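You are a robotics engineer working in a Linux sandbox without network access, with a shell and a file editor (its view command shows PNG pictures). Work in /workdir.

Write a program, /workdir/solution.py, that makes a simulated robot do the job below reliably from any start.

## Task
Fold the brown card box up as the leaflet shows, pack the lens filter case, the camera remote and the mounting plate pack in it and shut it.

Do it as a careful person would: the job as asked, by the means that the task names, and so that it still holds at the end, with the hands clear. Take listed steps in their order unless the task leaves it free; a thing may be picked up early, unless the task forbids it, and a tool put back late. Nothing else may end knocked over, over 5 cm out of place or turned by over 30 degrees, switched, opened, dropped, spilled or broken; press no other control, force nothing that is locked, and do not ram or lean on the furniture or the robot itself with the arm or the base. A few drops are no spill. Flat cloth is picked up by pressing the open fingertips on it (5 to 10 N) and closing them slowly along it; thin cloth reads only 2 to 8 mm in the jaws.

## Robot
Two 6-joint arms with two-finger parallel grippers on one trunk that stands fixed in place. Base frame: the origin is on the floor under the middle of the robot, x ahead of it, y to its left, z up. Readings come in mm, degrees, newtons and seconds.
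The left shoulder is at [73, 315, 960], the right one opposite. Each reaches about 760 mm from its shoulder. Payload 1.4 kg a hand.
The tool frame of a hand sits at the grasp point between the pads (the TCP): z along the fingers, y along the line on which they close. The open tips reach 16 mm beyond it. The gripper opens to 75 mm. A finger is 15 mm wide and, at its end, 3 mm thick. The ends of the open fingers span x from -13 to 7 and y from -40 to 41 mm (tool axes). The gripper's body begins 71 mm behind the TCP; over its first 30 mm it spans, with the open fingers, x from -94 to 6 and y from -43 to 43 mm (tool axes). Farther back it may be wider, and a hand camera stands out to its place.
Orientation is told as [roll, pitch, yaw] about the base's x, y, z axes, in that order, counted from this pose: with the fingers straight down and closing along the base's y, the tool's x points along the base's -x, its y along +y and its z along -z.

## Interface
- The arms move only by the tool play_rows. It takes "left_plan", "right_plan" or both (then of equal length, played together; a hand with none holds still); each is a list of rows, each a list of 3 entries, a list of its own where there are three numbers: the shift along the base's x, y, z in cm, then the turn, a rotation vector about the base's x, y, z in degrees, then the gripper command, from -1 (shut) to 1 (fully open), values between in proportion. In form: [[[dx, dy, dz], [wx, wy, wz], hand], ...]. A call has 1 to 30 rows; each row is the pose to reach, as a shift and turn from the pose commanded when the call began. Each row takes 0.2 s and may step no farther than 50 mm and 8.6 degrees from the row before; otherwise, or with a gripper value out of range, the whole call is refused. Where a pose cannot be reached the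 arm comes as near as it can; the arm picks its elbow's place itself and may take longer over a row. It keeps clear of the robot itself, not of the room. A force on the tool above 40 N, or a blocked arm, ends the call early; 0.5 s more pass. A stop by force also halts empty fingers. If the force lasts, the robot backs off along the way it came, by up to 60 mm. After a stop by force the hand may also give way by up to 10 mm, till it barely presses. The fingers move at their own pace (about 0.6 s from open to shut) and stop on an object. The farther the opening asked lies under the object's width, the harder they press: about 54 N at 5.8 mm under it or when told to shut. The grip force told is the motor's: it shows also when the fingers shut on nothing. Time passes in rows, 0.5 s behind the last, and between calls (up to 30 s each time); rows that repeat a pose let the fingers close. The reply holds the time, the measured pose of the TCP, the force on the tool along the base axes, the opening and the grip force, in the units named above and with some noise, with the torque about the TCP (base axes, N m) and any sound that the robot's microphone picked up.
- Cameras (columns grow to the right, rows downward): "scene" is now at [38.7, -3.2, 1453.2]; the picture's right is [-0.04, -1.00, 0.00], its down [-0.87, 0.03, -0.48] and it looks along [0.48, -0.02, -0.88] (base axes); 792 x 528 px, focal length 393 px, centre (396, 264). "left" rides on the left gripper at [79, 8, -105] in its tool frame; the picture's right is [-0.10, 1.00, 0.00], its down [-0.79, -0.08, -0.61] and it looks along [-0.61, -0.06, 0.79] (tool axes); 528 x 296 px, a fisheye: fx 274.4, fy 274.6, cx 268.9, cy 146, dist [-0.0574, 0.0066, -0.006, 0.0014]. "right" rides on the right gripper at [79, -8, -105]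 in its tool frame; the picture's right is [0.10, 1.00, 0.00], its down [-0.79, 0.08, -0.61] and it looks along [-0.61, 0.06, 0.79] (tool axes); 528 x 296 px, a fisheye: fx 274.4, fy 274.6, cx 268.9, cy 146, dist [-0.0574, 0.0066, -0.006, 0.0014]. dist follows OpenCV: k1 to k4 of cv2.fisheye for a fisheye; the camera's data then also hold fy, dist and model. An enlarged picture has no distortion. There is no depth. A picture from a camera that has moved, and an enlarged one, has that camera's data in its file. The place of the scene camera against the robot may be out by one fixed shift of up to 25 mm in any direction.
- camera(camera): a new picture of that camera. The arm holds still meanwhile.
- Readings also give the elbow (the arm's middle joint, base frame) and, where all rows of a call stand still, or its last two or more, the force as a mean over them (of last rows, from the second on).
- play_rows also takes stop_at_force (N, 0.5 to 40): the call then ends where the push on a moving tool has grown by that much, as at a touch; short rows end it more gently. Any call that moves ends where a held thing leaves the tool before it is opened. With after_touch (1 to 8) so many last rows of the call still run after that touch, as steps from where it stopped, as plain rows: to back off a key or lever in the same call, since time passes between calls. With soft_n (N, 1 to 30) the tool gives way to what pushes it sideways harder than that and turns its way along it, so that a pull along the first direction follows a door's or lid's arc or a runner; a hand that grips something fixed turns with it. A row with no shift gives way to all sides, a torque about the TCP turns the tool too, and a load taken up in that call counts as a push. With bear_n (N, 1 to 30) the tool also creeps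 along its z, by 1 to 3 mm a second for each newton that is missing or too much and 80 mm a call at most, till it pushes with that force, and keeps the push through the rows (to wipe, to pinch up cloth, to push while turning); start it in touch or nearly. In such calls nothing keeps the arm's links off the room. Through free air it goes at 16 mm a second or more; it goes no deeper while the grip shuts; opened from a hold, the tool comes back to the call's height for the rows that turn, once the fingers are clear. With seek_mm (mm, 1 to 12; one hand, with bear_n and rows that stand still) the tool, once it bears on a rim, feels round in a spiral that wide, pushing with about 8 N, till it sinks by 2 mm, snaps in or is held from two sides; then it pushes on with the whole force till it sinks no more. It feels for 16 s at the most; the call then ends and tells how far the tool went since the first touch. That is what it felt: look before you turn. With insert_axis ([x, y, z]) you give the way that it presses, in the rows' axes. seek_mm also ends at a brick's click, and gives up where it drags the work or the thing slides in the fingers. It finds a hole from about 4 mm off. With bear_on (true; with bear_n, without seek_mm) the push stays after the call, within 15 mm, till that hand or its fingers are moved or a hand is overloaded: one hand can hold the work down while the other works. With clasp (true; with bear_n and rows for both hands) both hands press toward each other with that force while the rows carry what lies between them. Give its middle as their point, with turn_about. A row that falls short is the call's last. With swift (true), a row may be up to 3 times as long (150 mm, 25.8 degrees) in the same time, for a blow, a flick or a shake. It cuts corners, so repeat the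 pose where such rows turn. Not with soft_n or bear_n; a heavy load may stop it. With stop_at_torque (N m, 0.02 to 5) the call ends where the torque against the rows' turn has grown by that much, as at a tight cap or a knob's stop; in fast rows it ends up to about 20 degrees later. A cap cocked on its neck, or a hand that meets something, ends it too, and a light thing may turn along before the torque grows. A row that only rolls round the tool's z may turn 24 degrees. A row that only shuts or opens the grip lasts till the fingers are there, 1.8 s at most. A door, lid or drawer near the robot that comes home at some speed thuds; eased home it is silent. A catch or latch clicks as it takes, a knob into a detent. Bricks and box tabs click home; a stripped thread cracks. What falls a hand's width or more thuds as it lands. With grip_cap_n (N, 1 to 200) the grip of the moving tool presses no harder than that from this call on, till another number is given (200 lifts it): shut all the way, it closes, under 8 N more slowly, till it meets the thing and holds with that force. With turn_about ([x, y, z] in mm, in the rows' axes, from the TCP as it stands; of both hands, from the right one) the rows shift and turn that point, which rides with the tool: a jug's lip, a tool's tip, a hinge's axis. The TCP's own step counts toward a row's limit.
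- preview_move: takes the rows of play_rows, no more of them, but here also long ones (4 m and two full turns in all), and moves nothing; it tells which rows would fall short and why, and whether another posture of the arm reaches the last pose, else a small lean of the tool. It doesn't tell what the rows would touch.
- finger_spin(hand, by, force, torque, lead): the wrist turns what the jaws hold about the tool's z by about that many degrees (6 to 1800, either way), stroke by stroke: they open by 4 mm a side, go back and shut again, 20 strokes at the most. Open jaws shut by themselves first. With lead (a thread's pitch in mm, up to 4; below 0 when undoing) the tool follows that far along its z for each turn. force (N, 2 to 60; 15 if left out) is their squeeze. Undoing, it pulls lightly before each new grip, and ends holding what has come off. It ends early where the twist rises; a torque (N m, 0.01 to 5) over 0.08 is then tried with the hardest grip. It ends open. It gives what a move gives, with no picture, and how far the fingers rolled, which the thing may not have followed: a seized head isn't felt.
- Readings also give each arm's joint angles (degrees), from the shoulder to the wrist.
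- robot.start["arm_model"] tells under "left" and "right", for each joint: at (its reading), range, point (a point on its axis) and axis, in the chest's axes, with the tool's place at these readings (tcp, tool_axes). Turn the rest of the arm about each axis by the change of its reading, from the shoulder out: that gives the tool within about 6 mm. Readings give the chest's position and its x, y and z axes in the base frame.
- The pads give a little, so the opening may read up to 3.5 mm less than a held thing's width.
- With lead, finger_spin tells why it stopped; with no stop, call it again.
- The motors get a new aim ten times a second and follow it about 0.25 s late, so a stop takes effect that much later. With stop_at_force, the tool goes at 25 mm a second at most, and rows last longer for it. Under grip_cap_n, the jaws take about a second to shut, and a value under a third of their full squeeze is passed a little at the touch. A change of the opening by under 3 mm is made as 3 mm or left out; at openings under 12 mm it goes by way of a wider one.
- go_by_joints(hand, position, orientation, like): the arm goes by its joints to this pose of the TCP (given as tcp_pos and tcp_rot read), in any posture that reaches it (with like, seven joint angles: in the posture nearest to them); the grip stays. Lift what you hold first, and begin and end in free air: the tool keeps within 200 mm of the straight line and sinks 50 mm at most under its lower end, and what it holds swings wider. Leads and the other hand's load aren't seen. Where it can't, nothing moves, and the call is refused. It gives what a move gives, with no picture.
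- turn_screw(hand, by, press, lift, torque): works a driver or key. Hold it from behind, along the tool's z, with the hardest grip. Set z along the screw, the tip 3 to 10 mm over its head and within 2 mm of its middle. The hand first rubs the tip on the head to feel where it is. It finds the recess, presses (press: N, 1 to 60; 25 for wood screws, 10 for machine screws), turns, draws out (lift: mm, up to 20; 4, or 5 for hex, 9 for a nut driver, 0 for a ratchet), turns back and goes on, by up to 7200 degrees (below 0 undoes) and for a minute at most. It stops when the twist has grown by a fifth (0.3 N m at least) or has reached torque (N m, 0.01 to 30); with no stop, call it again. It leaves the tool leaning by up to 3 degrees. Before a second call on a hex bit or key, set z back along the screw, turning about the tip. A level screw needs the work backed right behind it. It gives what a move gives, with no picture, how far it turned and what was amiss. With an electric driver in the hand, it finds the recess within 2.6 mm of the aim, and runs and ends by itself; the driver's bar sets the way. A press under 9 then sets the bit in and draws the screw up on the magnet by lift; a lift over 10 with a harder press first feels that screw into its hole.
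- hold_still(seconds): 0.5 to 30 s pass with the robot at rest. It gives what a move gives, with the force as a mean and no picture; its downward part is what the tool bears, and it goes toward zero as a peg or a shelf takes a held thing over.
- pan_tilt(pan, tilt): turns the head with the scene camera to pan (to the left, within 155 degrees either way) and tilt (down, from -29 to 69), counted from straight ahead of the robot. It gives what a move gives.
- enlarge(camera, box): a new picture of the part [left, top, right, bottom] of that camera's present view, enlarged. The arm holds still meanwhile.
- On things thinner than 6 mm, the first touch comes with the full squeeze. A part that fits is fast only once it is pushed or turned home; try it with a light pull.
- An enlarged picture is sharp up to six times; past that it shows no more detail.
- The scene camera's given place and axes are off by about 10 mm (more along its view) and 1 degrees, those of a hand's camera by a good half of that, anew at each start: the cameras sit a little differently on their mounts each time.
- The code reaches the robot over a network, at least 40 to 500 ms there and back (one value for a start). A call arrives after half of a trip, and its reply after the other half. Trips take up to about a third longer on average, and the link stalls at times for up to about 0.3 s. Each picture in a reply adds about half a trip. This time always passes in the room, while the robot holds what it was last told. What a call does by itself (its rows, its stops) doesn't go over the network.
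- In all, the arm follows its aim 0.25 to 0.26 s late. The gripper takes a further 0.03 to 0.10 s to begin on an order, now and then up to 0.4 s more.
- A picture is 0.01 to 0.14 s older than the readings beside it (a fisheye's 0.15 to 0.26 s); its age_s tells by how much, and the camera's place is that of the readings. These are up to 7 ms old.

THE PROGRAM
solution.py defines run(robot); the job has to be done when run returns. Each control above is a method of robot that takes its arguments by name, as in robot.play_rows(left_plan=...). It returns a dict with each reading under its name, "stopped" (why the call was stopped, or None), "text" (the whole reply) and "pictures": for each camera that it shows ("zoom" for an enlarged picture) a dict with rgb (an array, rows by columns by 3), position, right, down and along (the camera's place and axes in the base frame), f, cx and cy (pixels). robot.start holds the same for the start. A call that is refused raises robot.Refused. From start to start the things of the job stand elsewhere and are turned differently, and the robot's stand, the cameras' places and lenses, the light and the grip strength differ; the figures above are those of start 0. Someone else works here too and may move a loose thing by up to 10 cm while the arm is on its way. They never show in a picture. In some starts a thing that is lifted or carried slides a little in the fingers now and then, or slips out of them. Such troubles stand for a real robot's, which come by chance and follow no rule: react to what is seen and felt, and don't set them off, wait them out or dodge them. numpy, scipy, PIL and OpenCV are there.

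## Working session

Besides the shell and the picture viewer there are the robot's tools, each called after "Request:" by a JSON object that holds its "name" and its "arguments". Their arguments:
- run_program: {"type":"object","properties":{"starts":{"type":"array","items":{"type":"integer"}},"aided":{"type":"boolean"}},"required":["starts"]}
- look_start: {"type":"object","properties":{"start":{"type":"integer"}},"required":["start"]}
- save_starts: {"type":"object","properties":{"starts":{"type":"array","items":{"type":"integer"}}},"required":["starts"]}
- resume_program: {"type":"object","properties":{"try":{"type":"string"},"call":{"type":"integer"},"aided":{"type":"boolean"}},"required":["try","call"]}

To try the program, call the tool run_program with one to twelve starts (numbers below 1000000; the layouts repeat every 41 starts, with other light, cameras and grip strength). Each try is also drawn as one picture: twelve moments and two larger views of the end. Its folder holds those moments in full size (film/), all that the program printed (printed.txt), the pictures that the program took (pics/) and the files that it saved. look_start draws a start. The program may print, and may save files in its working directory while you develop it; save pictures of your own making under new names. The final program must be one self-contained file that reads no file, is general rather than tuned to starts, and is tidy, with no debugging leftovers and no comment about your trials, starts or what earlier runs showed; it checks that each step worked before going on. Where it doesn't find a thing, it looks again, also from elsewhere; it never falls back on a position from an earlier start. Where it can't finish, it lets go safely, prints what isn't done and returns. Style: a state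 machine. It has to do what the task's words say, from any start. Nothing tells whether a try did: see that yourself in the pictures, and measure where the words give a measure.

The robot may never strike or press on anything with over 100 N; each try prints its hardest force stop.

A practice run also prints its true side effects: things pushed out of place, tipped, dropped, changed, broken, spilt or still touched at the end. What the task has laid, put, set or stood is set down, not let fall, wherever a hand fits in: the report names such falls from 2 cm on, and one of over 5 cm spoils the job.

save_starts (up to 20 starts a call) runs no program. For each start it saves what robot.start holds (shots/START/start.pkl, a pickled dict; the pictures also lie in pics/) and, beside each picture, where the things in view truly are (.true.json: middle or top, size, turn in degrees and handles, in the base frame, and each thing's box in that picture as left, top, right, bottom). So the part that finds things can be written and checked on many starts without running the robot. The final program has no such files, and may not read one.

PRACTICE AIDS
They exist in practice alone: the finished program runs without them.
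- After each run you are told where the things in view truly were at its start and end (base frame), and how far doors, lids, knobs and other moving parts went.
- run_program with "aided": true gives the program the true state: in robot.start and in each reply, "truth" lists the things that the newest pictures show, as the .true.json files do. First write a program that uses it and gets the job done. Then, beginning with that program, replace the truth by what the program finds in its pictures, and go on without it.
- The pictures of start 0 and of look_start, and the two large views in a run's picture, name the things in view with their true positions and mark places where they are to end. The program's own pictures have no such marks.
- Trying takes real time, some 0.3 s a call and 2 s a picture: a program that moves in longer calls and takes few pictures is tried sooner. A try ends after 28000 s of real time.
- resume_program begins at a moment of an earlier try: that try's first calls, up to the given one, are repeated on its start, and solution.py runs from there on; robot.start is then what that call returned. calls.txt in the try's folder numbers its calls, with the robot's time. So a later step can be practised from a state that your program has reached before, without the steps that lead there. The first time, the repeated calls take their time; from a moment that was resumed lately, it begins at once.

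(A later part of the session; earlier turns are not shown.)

```bash
cd /workdir; cat src/a_geometry.py src/b_rig.py
```

```text
"""Fold a card mailer box from its flat blank, pack three things in it and shut it.

Lengths are in mm, angles in degrees, forces in N. The box frame has its origin in the middle of
the box's floor, b towards the front wall and a across it, away from the robot.
"""
import re

import cv2
import numpy as np
from scipy import ndimage, optimize
from scipy.spatial.transform import Rotation

TABLE = 740.0
HANDS = ("left", "right")


# ---------------------------------------------------------------------------------------------
# Geometry
# ---------------------------------------------------------------------------------------------

def vec(*values):
    return np.array(values, float)


UP = vec(0, 0, 1)
FINGERS_DOWN = np.diag([-1.0, 1.0, -1.0])


def sind(angle):
    return np.sin(np.radians(angle))


def cosd(angle):
    return np.cos(np.radians(angle))


def atand(y, x):
    return np.degrees(np.arctan2(y, x))


def wrap(angle, period=360):
    return (angle + period / 2) % period - period / 2


def length(v):
    return np.linalg.norm(v, axis=-1)


def unit(v):
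    return v / length(v)[..., None]


def turn(axis, angle):
    """Rotation matrices about the x, y or z axis (0, 1, 2)."""
    i, j = (axis + 1) % 3, (axis + 2) % 3
    matrix = np.zeros(np.shape(angle) + (3, 3))
    matrix[..., axis, axis] = 1
    matrix[..., i, i] = matrix[..., j, j] = cosd(angle)
    matrix[..., j, i] = sind(angle)
    matrix[..., i, j] = -sind(angle)
    return matrix


def frame(z, x):
    """Tool axes with the fingers along z and the hand's camera towards x."""
    z = unit(z)
    x = unit(x - z * (z @ x))
    return np.stack([x, np.cross(z, x), z], axis=1)


def angle_between(first, second):
    cosine = ((first * second).sum(axis=(-1, -2)) - 1) / 2
    return np.degrees(np.arccos(np.clip(cosine, -1, 1)))


class Place:
    """A place and heading on the table."""

    def __init__(self, x, y, yaw):
        self.x, self.y, self.yaw = float(x), float(y), float(yaw)
        self.origin = vec(x, y, TABLE)
        self.axes = turn(2, yaw)

    def point(self, a, b, z=0):
        return self.origin + self.axes @ vec(a, b, z)

    def vector(self, a, b, z=0):
        return self.axes @ vec(a, b, z)

    def world(self, points):
        return self.origin + points @ self.axes.T

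    def local(self, points):
        return (points - self.origin) @ self.axes

    def towards(self, other, share):
        x, y, _ = self.origin + share * (other.origin - self.origin)
        return Place(x, y, self.yaw + share * wrap(other.yaw - self.yaw))

    def near(self, other, distance, angle):
        return (length(self.origin - other.origin) < distance
                and abs(wrap(self.yaw - other.yaw)) < angle)


# ---------------------------------------------------------------------------------------------
# Arm model
# ---------------------------------------------------------------------------------------------

SHOULDER = {"left": vec(60, 300, 960), "right": vec(60, -300, 960)}
WRIST_TO_TOOL = vec(44, 0, 166.3)
TIP = vec(0, 0, 16)
JOINT_STIFFNESS = vec(80, 80, 80, 10, 10, 10)
JOINT_FRICTION = vec(0.5, 0.9, 0.7, 0.12, 0.1, 0.05)


def inverse_kinematics(hand, position, axes):
    """Joint angles for tool poses, and the margin that is left to the arm's limits."""
    wrist = position - axes @ WRIST_TO_TOOL - SHOULDER[hand]
    j1 = atand(wrist[..., 1], wrist[..., 0])
    tool = turn(2, -j1) @ axes
    x, z = tool[..., 0], tool[..., 2]
    j5 = np.degrees(np.arcsin(np.clip(z[..., 1], -1, 1)))
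    pitch = atand(-z[..., 2], z[..., 0])
    unrolled = -turn(1, pitch)[..., 2]
    j6 = atand((x * np.cross(z, unrolled)).sum(-1), (x * unrolled).sum(-1))
    out = length(wrist[..., :2]) - 20 - 74 * cosd(pitch)
    rise = wrist[..., 2] + 74 * sind(pitch)
    upper, fore = 264.0, np.hypot(245, 60)
    spare = upper + fore - np.hypot(out, rise)
    span = np.clip(np.hypot(out, rise), 20, upper + fore - 1e-6)

    def corner(side, opposite):
        return np.degrees(np.arccos((side**2 + span**2 - opposite**2) / (2 * side * span)))

    j2 = 90 - atand(rise, out) - corner(upper, fore)
    forearm = atand(rise, out) - corner(fore, upper) - atand(60, 245)
    j3, j4 = 90 - forearm - j2, pitch + forearm
    margin = np.min([spare, 175 - j3, 88 - abs(j4), 88 - abs(j5), 118 - abs(j6)], axis=0)
    return np.stack([j1, j2, j3, j4, j5, j6], axis=-1), margin


def forward_kinematics(hand, joints):
    """The joints' places and axes, and the tool's pose."""
    links = ((2, 0, (20, 0, 0)), (1, 0, (0, 0, 264)), (1, -90, (245, 0, 60)),
             (1, 0, (74, 0, 0)), (2, 0, (0, 0, 0)), (0, 0, (0, 0, 0)))
    place = SHOULDER[hand] + 0 * joints[..., :3]
    axes, places, directions = np.eye(3), [], []
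    for index, (axis, offset, link) in enumerate(links):
        axes = axes @ turn(axis, joints[..., index] + offset)
        places.append(place)
        directions.append(axes[..., axis])
        place = place + axes @ vec(*link)
    axes = axes @ turn(1, 90)
    return np.stack(places, -2), np.stack(directions, -2), place + axes @ WRIST_TO_TOOL, axes


def loaded(hand, position, axes, force, at):
    """The pose to command so that the soft arm, held at a pose, pushes with a force at a point."""
    joints = inverse_kinematics(hand, position, axes)[0]
    places, directions, free, free_axes = forward_kinematics(hand, joints)
    torque = (np.cross(directions, at[..., None, :] - places) * force[..., None, :]).sum(-1) / 1000
    _, _, bent, bent_axes = forward_kinematics(hand, joints + np.degrees(torque / JOINT_STIFFNESS))
    return position + bent - free, bent_axes @ np.swapaxes(free_axes, -1, -2) @ axes


def strain(hand, tips, axes):
    """A cost for rows of fingertip poses: nearness to the limits, and friction felt at the tool."""
    position = tips - axes @ TIP
    joints, margin = inverse_kinematics(hand, position, axes)
    places, directions, tool, _ = forward_kinematics(hand, joints)
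    levers = np.cross(directions, tool[..., None, :] - places) / 1000
    jacobian = np.concatenate([levers, directions], axis=-1) + 1e-6 * np.eye(6)
    friction = length(abs(np.linalg.inv(jacobian)[..., :3, :]) @ JOINT_FRICTION).max(-1)
    margin = margin.min(-1)
    return np.minimum(friction, 30) + 0.3 * np.maximum(0, 20 - margin) + 5 * np.maximum(0, 3 - margin)


def sag(hand, tip, axes, force, at):
    """How far the command has to lie from a pose for that force, in degrees or their like."""
    position = tip - axes @ TIP
    commanded, commanded_axes = loaded(hand, position, axes, force, at)
    return np.maximum(length(commanded - position) / 6, angle_between(commanded_axes, axes))


# ---------------------------------------------------------------------------------------------
# Robot interface
# ---------------------------------------------------------------------------------------------

class Stuck(Exception):
    """The job cannot go on."""


class Pose:
    """A command for one hand. Parts that are None stay as they were."""

    def __init__(self, position=None, axes=None, width=None):
        self.position, self.axes, self.width = position, axes, width

    def after(self, former):
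        return Pose(former.position if self.position is None else self.position,
                    former.axes if self.axes is None else self.axes,
                    former.width if self.width is None else self.width)

    def raised(self, height, width=None):
        return Pose(self.position + UP * height, self.axes, self.width if width is None else width)


def jaws(width):
    return Pose(width=width)


def aim(hand, tip, axes, width=None, force=None, at=None):
    """The command that puts the middle of the fingertips at a point, pushing with a force."""
    position = tip - axes @ TIP
    if force is not None and np.any(force):
        position, axes = loaded(hand, position, axes, force, tip if at is None else at)
    return Pose(position, axes, width)


PARKED = {"left": Pose(vec(250, 480, 1000), FINGERS_DOWN, 75),
          "right": Pose(vec(250, -480, 1000), FINGERS_DOWN, 75)}


class Rig:
    """Moves the arms to absolute poses.

    When the blank lies the other way round, the rig is mirrored: left and right change places in
    all that is commanded and read, and the rest of the program sees the same job as ever.
    """

    def __init__(self, robot):
        self.robot = robot
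        self.reading = robot.start
        self.sign = 1
        self.sounds = ""
        self.command = {hand: self.measured(hand, self.width(hand)) for hand in HANDS}

    def mirror(self):
        self.sign = -self.sign
        flip = np.diag([1.0, -1.0, 1.0])
        self.command = {other: Pose(flip @ pose.position, flip @ pose.axes @ flip, pose.width)
                        for other, pose in zip(HANDS[::-1], map(self.command.get, HANDS))}

    def real(self, hand):
        return hand if self.sign > 0 else HANDS[hand == "left"]

    def polar(self, v):
        return np.asarray(v, float) * (1, self.sign, 1)

    def axial(self, v):
        return np.asarray(v, float) * (self.sign, 1, self.sign)

    def read(self, hand, name):
        return self.reading[f"{self.real(hand)}_{name}"]

    def position(self, hand):
        return self.polar(self.read(hand, "tcp_pos"))

    def axes(self, hand):
        angles = self.axial(self.read(hand, "tcp_rot"))
        return Rotation.from_euler("xyz", angles, degrees=True).as_matrix() @ FINGERS_DOWN

    def tip(self, hand):
        return self.position(hand) + self.axes(hand) @ TIP

    def force(self, hand):
        return self.polar(self.read(hand, "ft_force"))

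    def torque(self, hand):
        return self.axial(self.read(hand, "ft_torque"))

    def width(self, hand):
        return self.read(hand, "opening")

    def squeeze(self, hand):
        return self.read(hand, "grasp_force")

    def measured(self, hand, width):
        return Pose(self.position(hand), self.axes(hand), width)

    def call(self, control, **arguments):
        reply = getattr(self.robot, control)(**arguments)
        if "left_tcp_pos" in reply:
            self.reading = reply
        self.sounds += " ".join(re.findall(r"heard: (.*)", reply["text"]))
        return reply

    def wait(self, seconds):
        self.call("hold_still", seconds=seconds)

    def travel(self, hand, pose):
        """Go through free air by the joints, or along a straight line if the robot finds no way."""
        angles = Rotation.from_matrix(pose.axes @ FINGERS_DOWN).as_euler("xyz", degrees=True)
        try:
            self.call("go_by_joints", hand=self.real(hand), position=self.polar(pose.position).tolist(),
                      orientation=self.axial(angles).tolist())
            self.command[hand] = Pose(pose.position, pose.axes).after(self.command[hand])
        except self.robot.Refused:
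            self.move(**{hand: [Pose(pose.position, pose.axes)]})

    def park(self, *hands):
        for hand in hands or HANDS:
            if length(self.position(hand) - PARKED[hand].position) > 30:
                self.travel(hand, PARKED[hand])

    def rows(self, paths, step, swing):
        """Cut the hands' paths into rows that the robot accepts."""
        rows = [{hand: self.command[hand] for hand in paths}]
        for index in range(max(map(len, paths.values()))):
            start = rows[-1]
            goal = {hand: path[min(index, len(path) - 1)].after(start[hand]) for hand, path in paths.items()}
            shifts = {hand: goal[hand].position - start[hand].position for hand in paths}
            turns = {hand: Rotation.from_matrix(goal[hand].axes @ start[hand].axes.T).as_rotvec()
                     for hand in paths}
            need = max(max(length(shifts[hand]) / step, np.degrees(length(turns[hand])) / swing)
                       for hand in paths)
            count = max(1, int(np.ceil(need - 1e-6)))
            for share in np.arange(1, count + 1) / count:
                rows.append({hand: Pose(start[hand].position + share * shifts[hand],
                                        Rotation.from_rotvec(share * turns[hand]).as_matrix() @ start[hand].axes,
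                                        goal[hand].width) for hand in paths})
        return rows[1:]

    def encode(self, hand, pose):
        start = self.command[hand]
        twist = Rotation.from_matrix(pose.axes @ start.axes.T).as_rotvec(degrees=True)
        return [self.polar((pose.position - start.position) / 10).tolist(), self.axial(twist).tolist(),
                float(np.clip(pose.width / 37.5 - 1, -1, 1))]

    def move(self, step=30, swing=7, rest=0, **options):
        """Play paths (left=[...], right=[...]) and rest for some rows. False if an arm was stopped."""
        paths = {hand: options.pop(hand) for hand in HANDS if hand in options}
        rows = self.rows(paths, step, swing)
        rows += rows[-1:] * rest
        while rows:
            batch, rows = rows[:30], rows[30:]
            plans = {f"{self.real(hand)}_plan": [self.encode(hand, row[hand]) for row in batch] for hand in paths}
            reply = self.call("play_rows", **plans, **options)
            stop = re.search(r"stopped in row (\d+)", reply["text"])
            if not stop and "out of reach" not in reply["text"]:
                self.command.update(batch[-1])
                continue
            done = min(int(stop.group(1)), len(batch)) if stop else len(batch)
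            self.command.update({hand: self.measured(hand, batch[done - 1][hand].width) for hand in paths})
            if "left the tool" not in reply["text"]:
                return False
            rows = batch[done - 1:] + rows
            rows = self.rows({hand: [row[hand] for row in rows] for hand in paths}, 49, 8.5)
        return True

    def settle(self, hand, pose, times=1):
        """Take out the arm's droop at a pose in free air, and tell how far the command now leads."""
        for _ in range(times):
            error = pose.position - self.position(hand)
            if length(error) < 1.5:
                break
            command = self.command[hand]
            self.move(**{hand: [Pose(command.position + error, pose.axes @ self.axes(hand).T @ command.axes)]})
        return self.command[hand].position - pose.position

    def lift(self, hand, height, width=None):
        self.move(**{hand: [self.measured(hand, self.command[hand].width).raised(height, width)]}, step=25)


class Plane:
    """A hand at work in the upright plane across a crease.

    u runs inward from the crease and z up from the table. Roll tips the hand's body inward. Side
    tells at which end of the crease the hand's camera is, and lean tips the hand that way.
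    """

    def __init__(self, rig, hand, origin, inward, side=1, lean=0):
        self.rig, self.hand, self.origin, self.inward = rig, hand, origin, inward
        self.side, self.lean = side, lean
        self.along = np.cross(UP, inward)
        self.bias = vec(0, 0, 0)
        self.level = 0.0

    def point(self, u, z):
        return self.origin + self.inward * u + UP * z

    def axes(self, roll):
        camera = self.along * self.side
        body = (UP * cosd(roll) + self.inward * sind(roll)) * cosd(self.lean) + camera * sind(self.lean)
        return frame(-body, camera)

    def pose(self, u, z, roll, width, finger=0, push=(0, 0), at=None):
        """The fingertips' middle, or a point that lies `finger` inward of it, at (u, z)."""
        axes = self.axes(roll + self.level)
        tip = self.point(u, z) + self.bias - finger * self.side * axes[:, 1]
        force = self.inward * push[0] + UP * push[1]
        return aim(self.hand, tip, axes, width, force, self.point(*((u, z) if at is None else at)))

    def span(self, inner, outer, push=(0, 0), at=None):
        """The two fingertips at the given points."""
        gap = inner - outer
        return self.pose(*(inner + outer) / 2, -atand(gap[1], gap[0]), length(gap), push=push, at=at)

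    def straddle(self, u, z, roll, width, push=(0, 0)):
        """The outer fingertip at (u, z)."""
        return self.span(vec(u, z) + width * vec(cosd(roll), -sind(roll)), vec(u, z), push)

    def where(self, finger=0):
        tip = self.rig.tip(self.hand) + finger * self.side * self.rig.axes(self.hand)[:, 1] - self.origin
        return vec(tip @ self.inward, tip[2])

    def roll(self):
        return np.degrees(np.arcsin(-self.side * self.rig.axes(self.hand)[2, 1]))

    def width(self):
        return self.rig.width(self.hand)

    def pressure_centre(self):
        """How far inward of the fingertips' middle the table's reaction acts."""
        return -1000 * (self.rig.torque(self.hand) @ self.along) / max(self.rig.force(self.hand)[2], 3)

    def go(self, *poses, **options):
        return self.rig.move(**{self.hand: poses}, **options)

    def arrive(self, above, ready, times=1):
        """Travel to one pose, go on to the next and take out the droop there."""
        self.rig.travel(self.hand, above)
        self.go(ready, rest=1, grip_cap_n=200)
        self.bias = self.bias + self.rig.settle(self.hand, ready, times)

    def keys(self, keys):
        return (np.array([self.point(u, z) for u, z, _ in keys]),
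                np.array([self.axes(roll) for _, _, roll in keys]))
```

```bash
cd /workdir; cat src/c_model.py src/f_job.py
```

```text
# ---------------------------------------------------------------------------------------------
# The box and the things to pack
# ---------------------------------------------------------------------------------------------

HALF = 91.6
WALL = 59.0
LID = 173.0
CARD = 3.0

ITEMS = {"lens filter case": (54, 54), "camera remote": (34, 82), "mounting plate pack": (44, 66)}
ITEM_HEIGHT = 16.0


def both_sides(points):
    """A closed outline from its half at a > 0."""
    return points + [(-a, b) for a, b in points[::-1]]


def panel_table():
    """For each panel: its parent, a point on its crease, the way inward from there, its outline."""
    panels = {
        "floor": (None, (0, 0), (0, 1), both_sides([(HALF, -HALF), (HALF, HALF)])),
        "front": ("floor", (0, HALF), (0, -1), both_sides([(90, HALF), (90, 150.6)])),
        "top": ("front", (0, 150.6), (0, -1), both_sides([(90, 150.6), (90, 157.4)])),
        "inner": ("top", (0, 157.4), (0, -1), both_sides([(88, 157.4), (88, 215.5)])),
        "back": ("floor", (0, -HALF), (0, 1), both_sides([(90, -150.7), (90, -HALF)])),
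        "lid": ("back", (0, -150.7), (0, 1), both_sides([(87, -323.7), (87, -150.7)])),
        "flap": ("lid", (0, -323.7), (0, 1), both_sides([(72, -373.7), (85, -323.7)])),
    }
    ear = [(93.5, 88.4), (149.7, 88.4), (149.7, 127), (137.5, 147), (93.5, 147)]
    wing = [(87, -157), (105, -161), (120, -173), (130, -191), (134, -213), (134, -297), (87, -317)]
    for name, sign in (("near", -1), ("far", 1)):
        side = [(HALF, -88.4), (150.8, -88.4), (150.8, 88.4), (HALF, 88.4)]
        panels[name] = ("floor", (sign * HALF, 0), (-sign, 0), [(sign * a, b) for a, b in side])
        panels[name + " wing"] = ("lid", (sign * 87, -255), (-sign, 0), [(sign * a, b) for a, b in wing])
        for end, way in ((" front ear", 1), (" back ear", -1)):
            panels[name + end] = (name, (sign * 120, way * 88.4), (0, -way), [(sign * a, way * b) for a, b in ear])
    return panels


PANELS = panel_table()
EARS = ("near front ear", "far front ear", "far back ear", "near back ear")
DEPTH = {"near": WALL, "far": WALL, "inner": 58, "near wing": 47, "far wing": 47, "flap": 50}
PLAY = {"near": 55, "far": 55, "inner": 20, "near wing": 25, "far wing": 25, "flap": 45}


class Box:
    """Where the box is and how far each panel is folded."""

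    def __init__(self, place, angles=None):
        self.place = place
        self.angles = dict.fromkeys(PANELS, 0.0) | (angles or {})

    def changed(self, place=None, **angles):
        return Box(place or self.place, self.angles | angles)

    def transforms(self):
        """For each panel, the turn and shift that take it from the flat blank into the box frame."""
        result = {"floor": (np.eye(3), vec(0, 0, CARD / 2))}
        for name, (parent, point, inward, _) in PANELS.items():
            if parent:
                axes, shift = result[parent]
                basis = np.array([[inward[0], -inward[1], 0], [inward[1], inward[0], 0], [0, 0, 1.0]])
                fold = basis @ turn(1, self.angles[name]) @ basis.T
                pivot = vec(*point, 0)
                result[name] = (axes @ fold, shift + axes @ (pivot - fold @ pivot))
        return result

    def outlines(self):
        """The panels' corners in the robot's frame."""
        return {name: self.place.world(np.array(PANELS[name][3], float) @ axes[:, :2].T + shift)
                for name, (axes, shift) in self.transforms().items()}

    def footprint(self):
        return np.concatenate(list(self.outlines().values()))[:, :2]


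def ray(angle):
    """The direction (u, z) of a panel that is folded up by this angle."""
    return vec(-cosd(angle), sind(angle))


def on_inner_wall(fold, distance):
    """A point (u, z) on the outside of the inner wall, rolled over the upright front wall."""
    top = max(5, fold - 115)
    return vec(0, CARD / 2 + WALL) + 6.8 * ray(90 + top) + distance * ray(90 + fold) + CARD / 2 * ray(fold)


def on_lid(back, lid, distance, inside=0):
    """A point (u, z) on the lid, seen from the back wall's crease."""
    return (vec(0, CARD / 2) + WALL * ray(back) + distance * ray(back + lid)
            + inside * ray(back + lid + 90))


# ---------------------------------------------------------------------------------------------
# The job
# ---------------------------------------------------------------------------------------------

STARTED = 13
IN_BOX = {"lens filter case": (-50, 0), "camera remote": (26, 30), "mounting plate pack": (22, -28)}


def work_places(edge):
    """Where the arms can do each part of the job, on a table whose near edge is at this x."""
    return {
        "near": Place(max(395, edge + 182), 140, 10),
        "far": Place(np.clip(edge + 180, 370, 410), 140, 10),
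        "tray": Place(np.clip(edge + 180, 390, 410), 140, 10),
        "near wing": Place(max(450, edge + 215), 50, -13),
        "lid": Place(np.clip(edge + 125, 450, 460), 50, -13),
        "back": Place(np.clip(edge + 100, 420, 435), 130, 0),
    }


def corners(name, item):
    width, depth = ITEMS[name]
    return item.world(np.array([(a * width, b * depth, 0) for a, b in ((1, 1), (1, -1), (-1, -1), (-1, 1))]) / 2)


def outside(points, outline):
    """How far points lie outside the convex hull of an outline; negative within it."""
    hull = cv2.convexHull(np.float32(outline[:, :2]))
    flat = np.reshape(points[..., :2], (-1, 2))
    return -np.reshape([cv2.pointPolygonTest(hull, tuple(point), True) for point in flat], points.shape[:-1])


class Job:
    """A state machine: each state looks, acts on what it sees and names the state that follows."""

    def __init__(self, robot):
        self.rig = Rig(robot)
        self.hands = Hands(self.rig)
        self.eyes = Eyes(self.rig)
        self.box = None
        self.places = {}
        self.state = "survey"
        self.states = {
            "survey": (self.survey, "find the blank"),
            "sides": (self.fold_sides, "fold the sides up"),
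            "ears": (self.fold_ears, "turn the ears in"),
            "front": (self.fold_front, "roll the front wall in"),
            "lid panels": (self.fold_lid_panels, "fold the lid's wings and flap"),
            "back": (self.fold_back, "raise the back wall"),
            "pack": (self.pack, "pack the things"),
            "shut": (self.shut, "shut the box"),
        }

    def run(self):
        try:
            while self.state != "done":
                self.state = self.states[self.state][0]()
            print("The box is folded, packed and shut.")
        except (Stuck, self.rig.robot.Refused) as trouble:
            self.let_go()
            names = list(self.states)
            left = [self.states[name][1] for name in names[names.index(self.state):]]
            print(f"Stopped: {trouble}. Not done: {'; '.join(left)}.")

    def let_go(self):
        try:
            for hand in HANDS:
                if length(self.rig.position(hand) - PARKED[hand].position) > 30:
                    self.rig.move(**{hand: [self.rig.measured(hand, min(75, self.rig.width(hand) + 15))]}, rest=2)
                    self.rig.lift(hand, 80)
            self.rig.park()
        except self.rig.robot.Refused:
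            pass

    def look(self, place=None, **expected):
        """See the box anew. Angles that the last move should have changed are given as ranges."""
        self.rig.park()
        self.box = self.eyes.box(self.box, place, expected)
        return self.box

    def survey(self):
        self.rig.park()
        self.box = self.eyes.survey()
        for spots in (((-50, 70), (-50, -220)), ((40, 120), (40, -170))):
            away = self.hands.touch({hand: self.box.place.point(*spot) for hand, spot in zip(HANDS, spots)})
            self.eyes.note_fingertips()
            self.rig.move(**away)
        self.rig.park()
        self.box = self.eyes.calibrate(self.box)
        self.places = work_places(self.eyes.table_edge)
        return "sides"

    def bring(self, goal, tolerance=(14, 3.5)):
        """Move the box to a place on the table, after taking loose things out of its way."""
        self.clear_way(goal)
        for _ in range(5):
            if self.box.place.near(goal, *tolerance):
                return
            if max(self.box.angles["near"], self.box.angles["far"]) > 60:
                self.hands.carry(self.box, goal)
            else:
                self.hands.drag(self.box.place, goal)
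            self.look(goal)
        if not self.box.place.near(goal, 30, 8):
            raise Stuck("the box does not slide to its place")

    def swept(self, *places):
        return np.concatenate([self.box.changed(place).footprint() for place in (self.box.place,) + places])

    def clear_way(self, *goals):
        for _ in range(8):
            items = self.eyes.items(self.box)
            swept = self.swept(*goals)
            blocking = [name for name, item in items.items() if outside(corners(name, item), swept).min() < 22]
            if not blocking:
                return
            self.set_aside(blocking[0], items)
        raise Stuck("a thing stays in the box's way")

    def obstacles(self, name, items):
        """A function that tells how deep points of a hand would reach into things other than this one."""
        solids = [(corners(other, item), ITEM_HEIGHT) for other, item in items.items() if other != name]
        solids += [(outline, outline[:, 2].max() - TABLE) for outline in self.box.outlines().values()]

        def depth(points):
            height = points[..., 2] - TABLE
            result = np.where(height > 30, 15 - self.eyes.leaflet_distance(points), 0)
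            for outline, top in solids:
                low = height < top + 5
                if low.any():
                    result[low] = np.maximum(result[low], 6 - outside(points[low], outline))
            return np.clip(result, 0, 12)
        return depth

    def take(self, plane, name, item):
        self.hands.reach_for(plane, name)
        if self.eyes.still_there(name, item, plane.hand) and self.hands.pick(plane, name):
            return True
        self.rig.lift(plane.hand, 40)
        return False

    def set_aside(self, name, items):
        """Move a thing to a free spot beside the work, within easy reach."""
        item = items[name]
        leans = (0, 10, -10, 20, -20, 30, 38, 44)
        plane, cost = self.hands.grips(name, item, self.obstacles(name, items), leans, (0, 12, -12, 24, -24))[0]
        if cost > IN_REACH + 12:
            self.hands.rake(name, item, min(HANDS, key=lambda hand: length(SHOULDER[hand] - item.origin)))
        elif self.take(plane, name, item):
            spot = self.free_spot(name, items, plane)
            target = Plane(self.rig, plane.hand, spot, plane.inward, plane.side, plane.lean)
            self.hands.put(plane, target, name, 30)
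        self.look()

    def free_spot(self, name, items, plane):
        x, y = np.meshgrid(np.arange(260, 600, 15.0), np.arange(-600, 601, 15.0))
        spots = np.stack([x, y, 0 * x + TABLE], axis=-1).reshape(-1, 3)
        spots = spots[abs(length((spots - SHOULDER[plane.hand])[:, :2]) - 370) < 130]
        names = list(self.places)
        ahead = [self.places[name] for name in names[{"sides": 0, "ears": 2, "front": 2}.get(self.state, 3):]]
        short = np.maximum(0, 85 - outside(spots, self.swept(*(ahead if self.state != "pack" else ()))))
        short += np.maximum(0, 65 - self.eyes.table_room(spots))
        for other, item in items.items():
            if other != name:
                short += np.maximum(0, 105 - length(spots - item.origin))
        axes = np.broadcast_to(plane.axes(0), (len(spots), 1, 3, 3))
        costs = short + strain(plane.hand, spots[:, None] + 30 * UP, axes) + 0.02 * length(spots - plane.origin)
        return easiest(spots, costs)[0]

    def stand_up(self, name, hand, start, finish, least):
        """Pry a panel off the table at one place, and fold it at another until it rests upright."""
        for _ in range(9):
            angle = self.box.angles[name]
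            if angle >= least:
                return
            if angle < STARTED:
                self.bring(start)
                self.hands.pry(self.box, name, hand, self.eyes.table_edge)
                self.look(**{name: (0, 45)})
            else:
                self.clear_way(finish)
                folded = self.hands.fold_over(self.box, name, hand, finish)
                self.look(finish if folded else None, **{name: (0, 100)})
        if self.box.angles[name] < least - 5:
            raise Stuck(f"the {name} panel does not stay up")

    def fold_sides(self):
        places = self.places
        if self.box.place.x < 400:
            self.stand_up("far", "left", places["far"], places["far"], 76)
        self.stand_up("near", "left", places["near"], places["tray"], 76)
        self.stand_up("far", "left", places["far"], places["tray"], 76)
        return "ears"

    def fold_ears(self):
        self.bring(self.places["tray"])
        for _ in range(3):
            ears = [name for name in EARS if self.box.angles[name] < 72]
            if not ears:
                return "front"
            hold = self.hands.hold("right", self.box.place, -30 if self.eyes.table_edge < 300 else 0, -290, 10)
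            for name in ears:
                self.hands.turn_ear(self.box, name)
            self.hands.unhold(hold)
            self.look(**dict.fromkeys(ears, (0, 110)), near=(60, 100), far=(60, 100))
        raise Stuck("an ear does not stay in")

    def fold_front(self):
        for _ in range(10):
            angles = self.box.angles
            self.bring(self.places["tray"], (20, 4))
            if angles["front"] > 28:
                if self.hands.roll_front(self.box):
                    self.box = self.box.changed(front=90, top=83, inner=97, near=90, far=90)
                    self.look()
                    return "lid panels"
                self.look(front=(20, 100), top=(0, 95), inner=(0, 125))
            elif angles["inner"] + angles["top"] < STARTED:
                self.hands.pry(self.box, "inner", "left", self.eyes.table_edge)
                self.look(inner=(0, 45))
            else:
                self.hands.lift_front(self.box)
                self.look(front=(0, 70), inner=(0, 70))
        raise Stuck("the front wall's tabs do not click in")

    def fold_lid_panels(self):
        places = self.places
        for name, start in (("near wing", places["near wing"]), ("far wing", places["lid"])):
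            self.stand_up(name, "right", start, places["lid"], 65)
            for peak in (158, 163, 168):
                if self.box.angles[name] >= 90:
                    break
                self.hands.flatten(self.box, name, "right", peak)
                self.look(**{name: (60, 110)})
        self.stand_up("flap", "right", places["lid"], places["lid"], 73)
        return "back"

    def fold_back(self):
        self.bring(self.places["back"])
        for _ in range(3):
            self.hands.raise_back(self.box)
            self.look(back=(0, 60), lid=(0, 30))
            if self.box.angles["back"] > 22:
                return "pack"
        raise Stuck("the back wall does not rise")

    def pack(self):
        for _ in range(14):
            items = self.eyes.items(self.box, everything=True)
            loose = [name for name, item in items.items() if abs(self.box.place.local(item.origin)[:2]).max() > HALF]
            if not loose:
                return "shut"
            self.pack_one(loose[0], items)
        raise Stuck("a thing does not get into the box")

    def pack_one(self, name, items):
        item, place = items[name], self.box.place
        options = []
        for plane, cost in self.hands.grips(name, item, self.obstacles(name, items), (0, 10, 20)):
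            target = Plane(self.rig, plane.hand, place.point(*IN_BOX[name], CARD), place.vector(0, 1), 1, plane.lean)
            options.append((max(cost, strain(plane.hand, *target.keys(((0, 0, 0), (0, 85, 0))))), plane, target))
        cost, plane, target = min(options, key=lambda option: option[0])
        if cost > IN_REACH:
            self.set_aside(name, items)
            return
        if self.take(plane, name, item):
            beyond_lid = place.local(item.origin)[1] < -HALF
            lid_top = max(outline[:, 2].max() for outline in self.box.outlines().values()) - TABLE
            self.hands.put(plane, target, name, lid_top + 30 if beyond_lid else 80)
            self.rig.move(**{plane.hand: [self.hands.aloft(target, target, 0, lid_top + 30 if beyond_lid else 100)
                                          .raised(0, self.rig.command[plane.hand].width)]})
        self.look()

    def shut(self):
        self.hands.shut_lid(self.box)
        self.look(back=(20, 95), lid=(0, 98), flap=(30, 120))
        if self.box.angles["lid"] > 85 and self.box.angles["flap"] > 80:
            return "done"
        raise Stuck("the lid is not shut")


def run(robot):
    Job(robot).run()
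```

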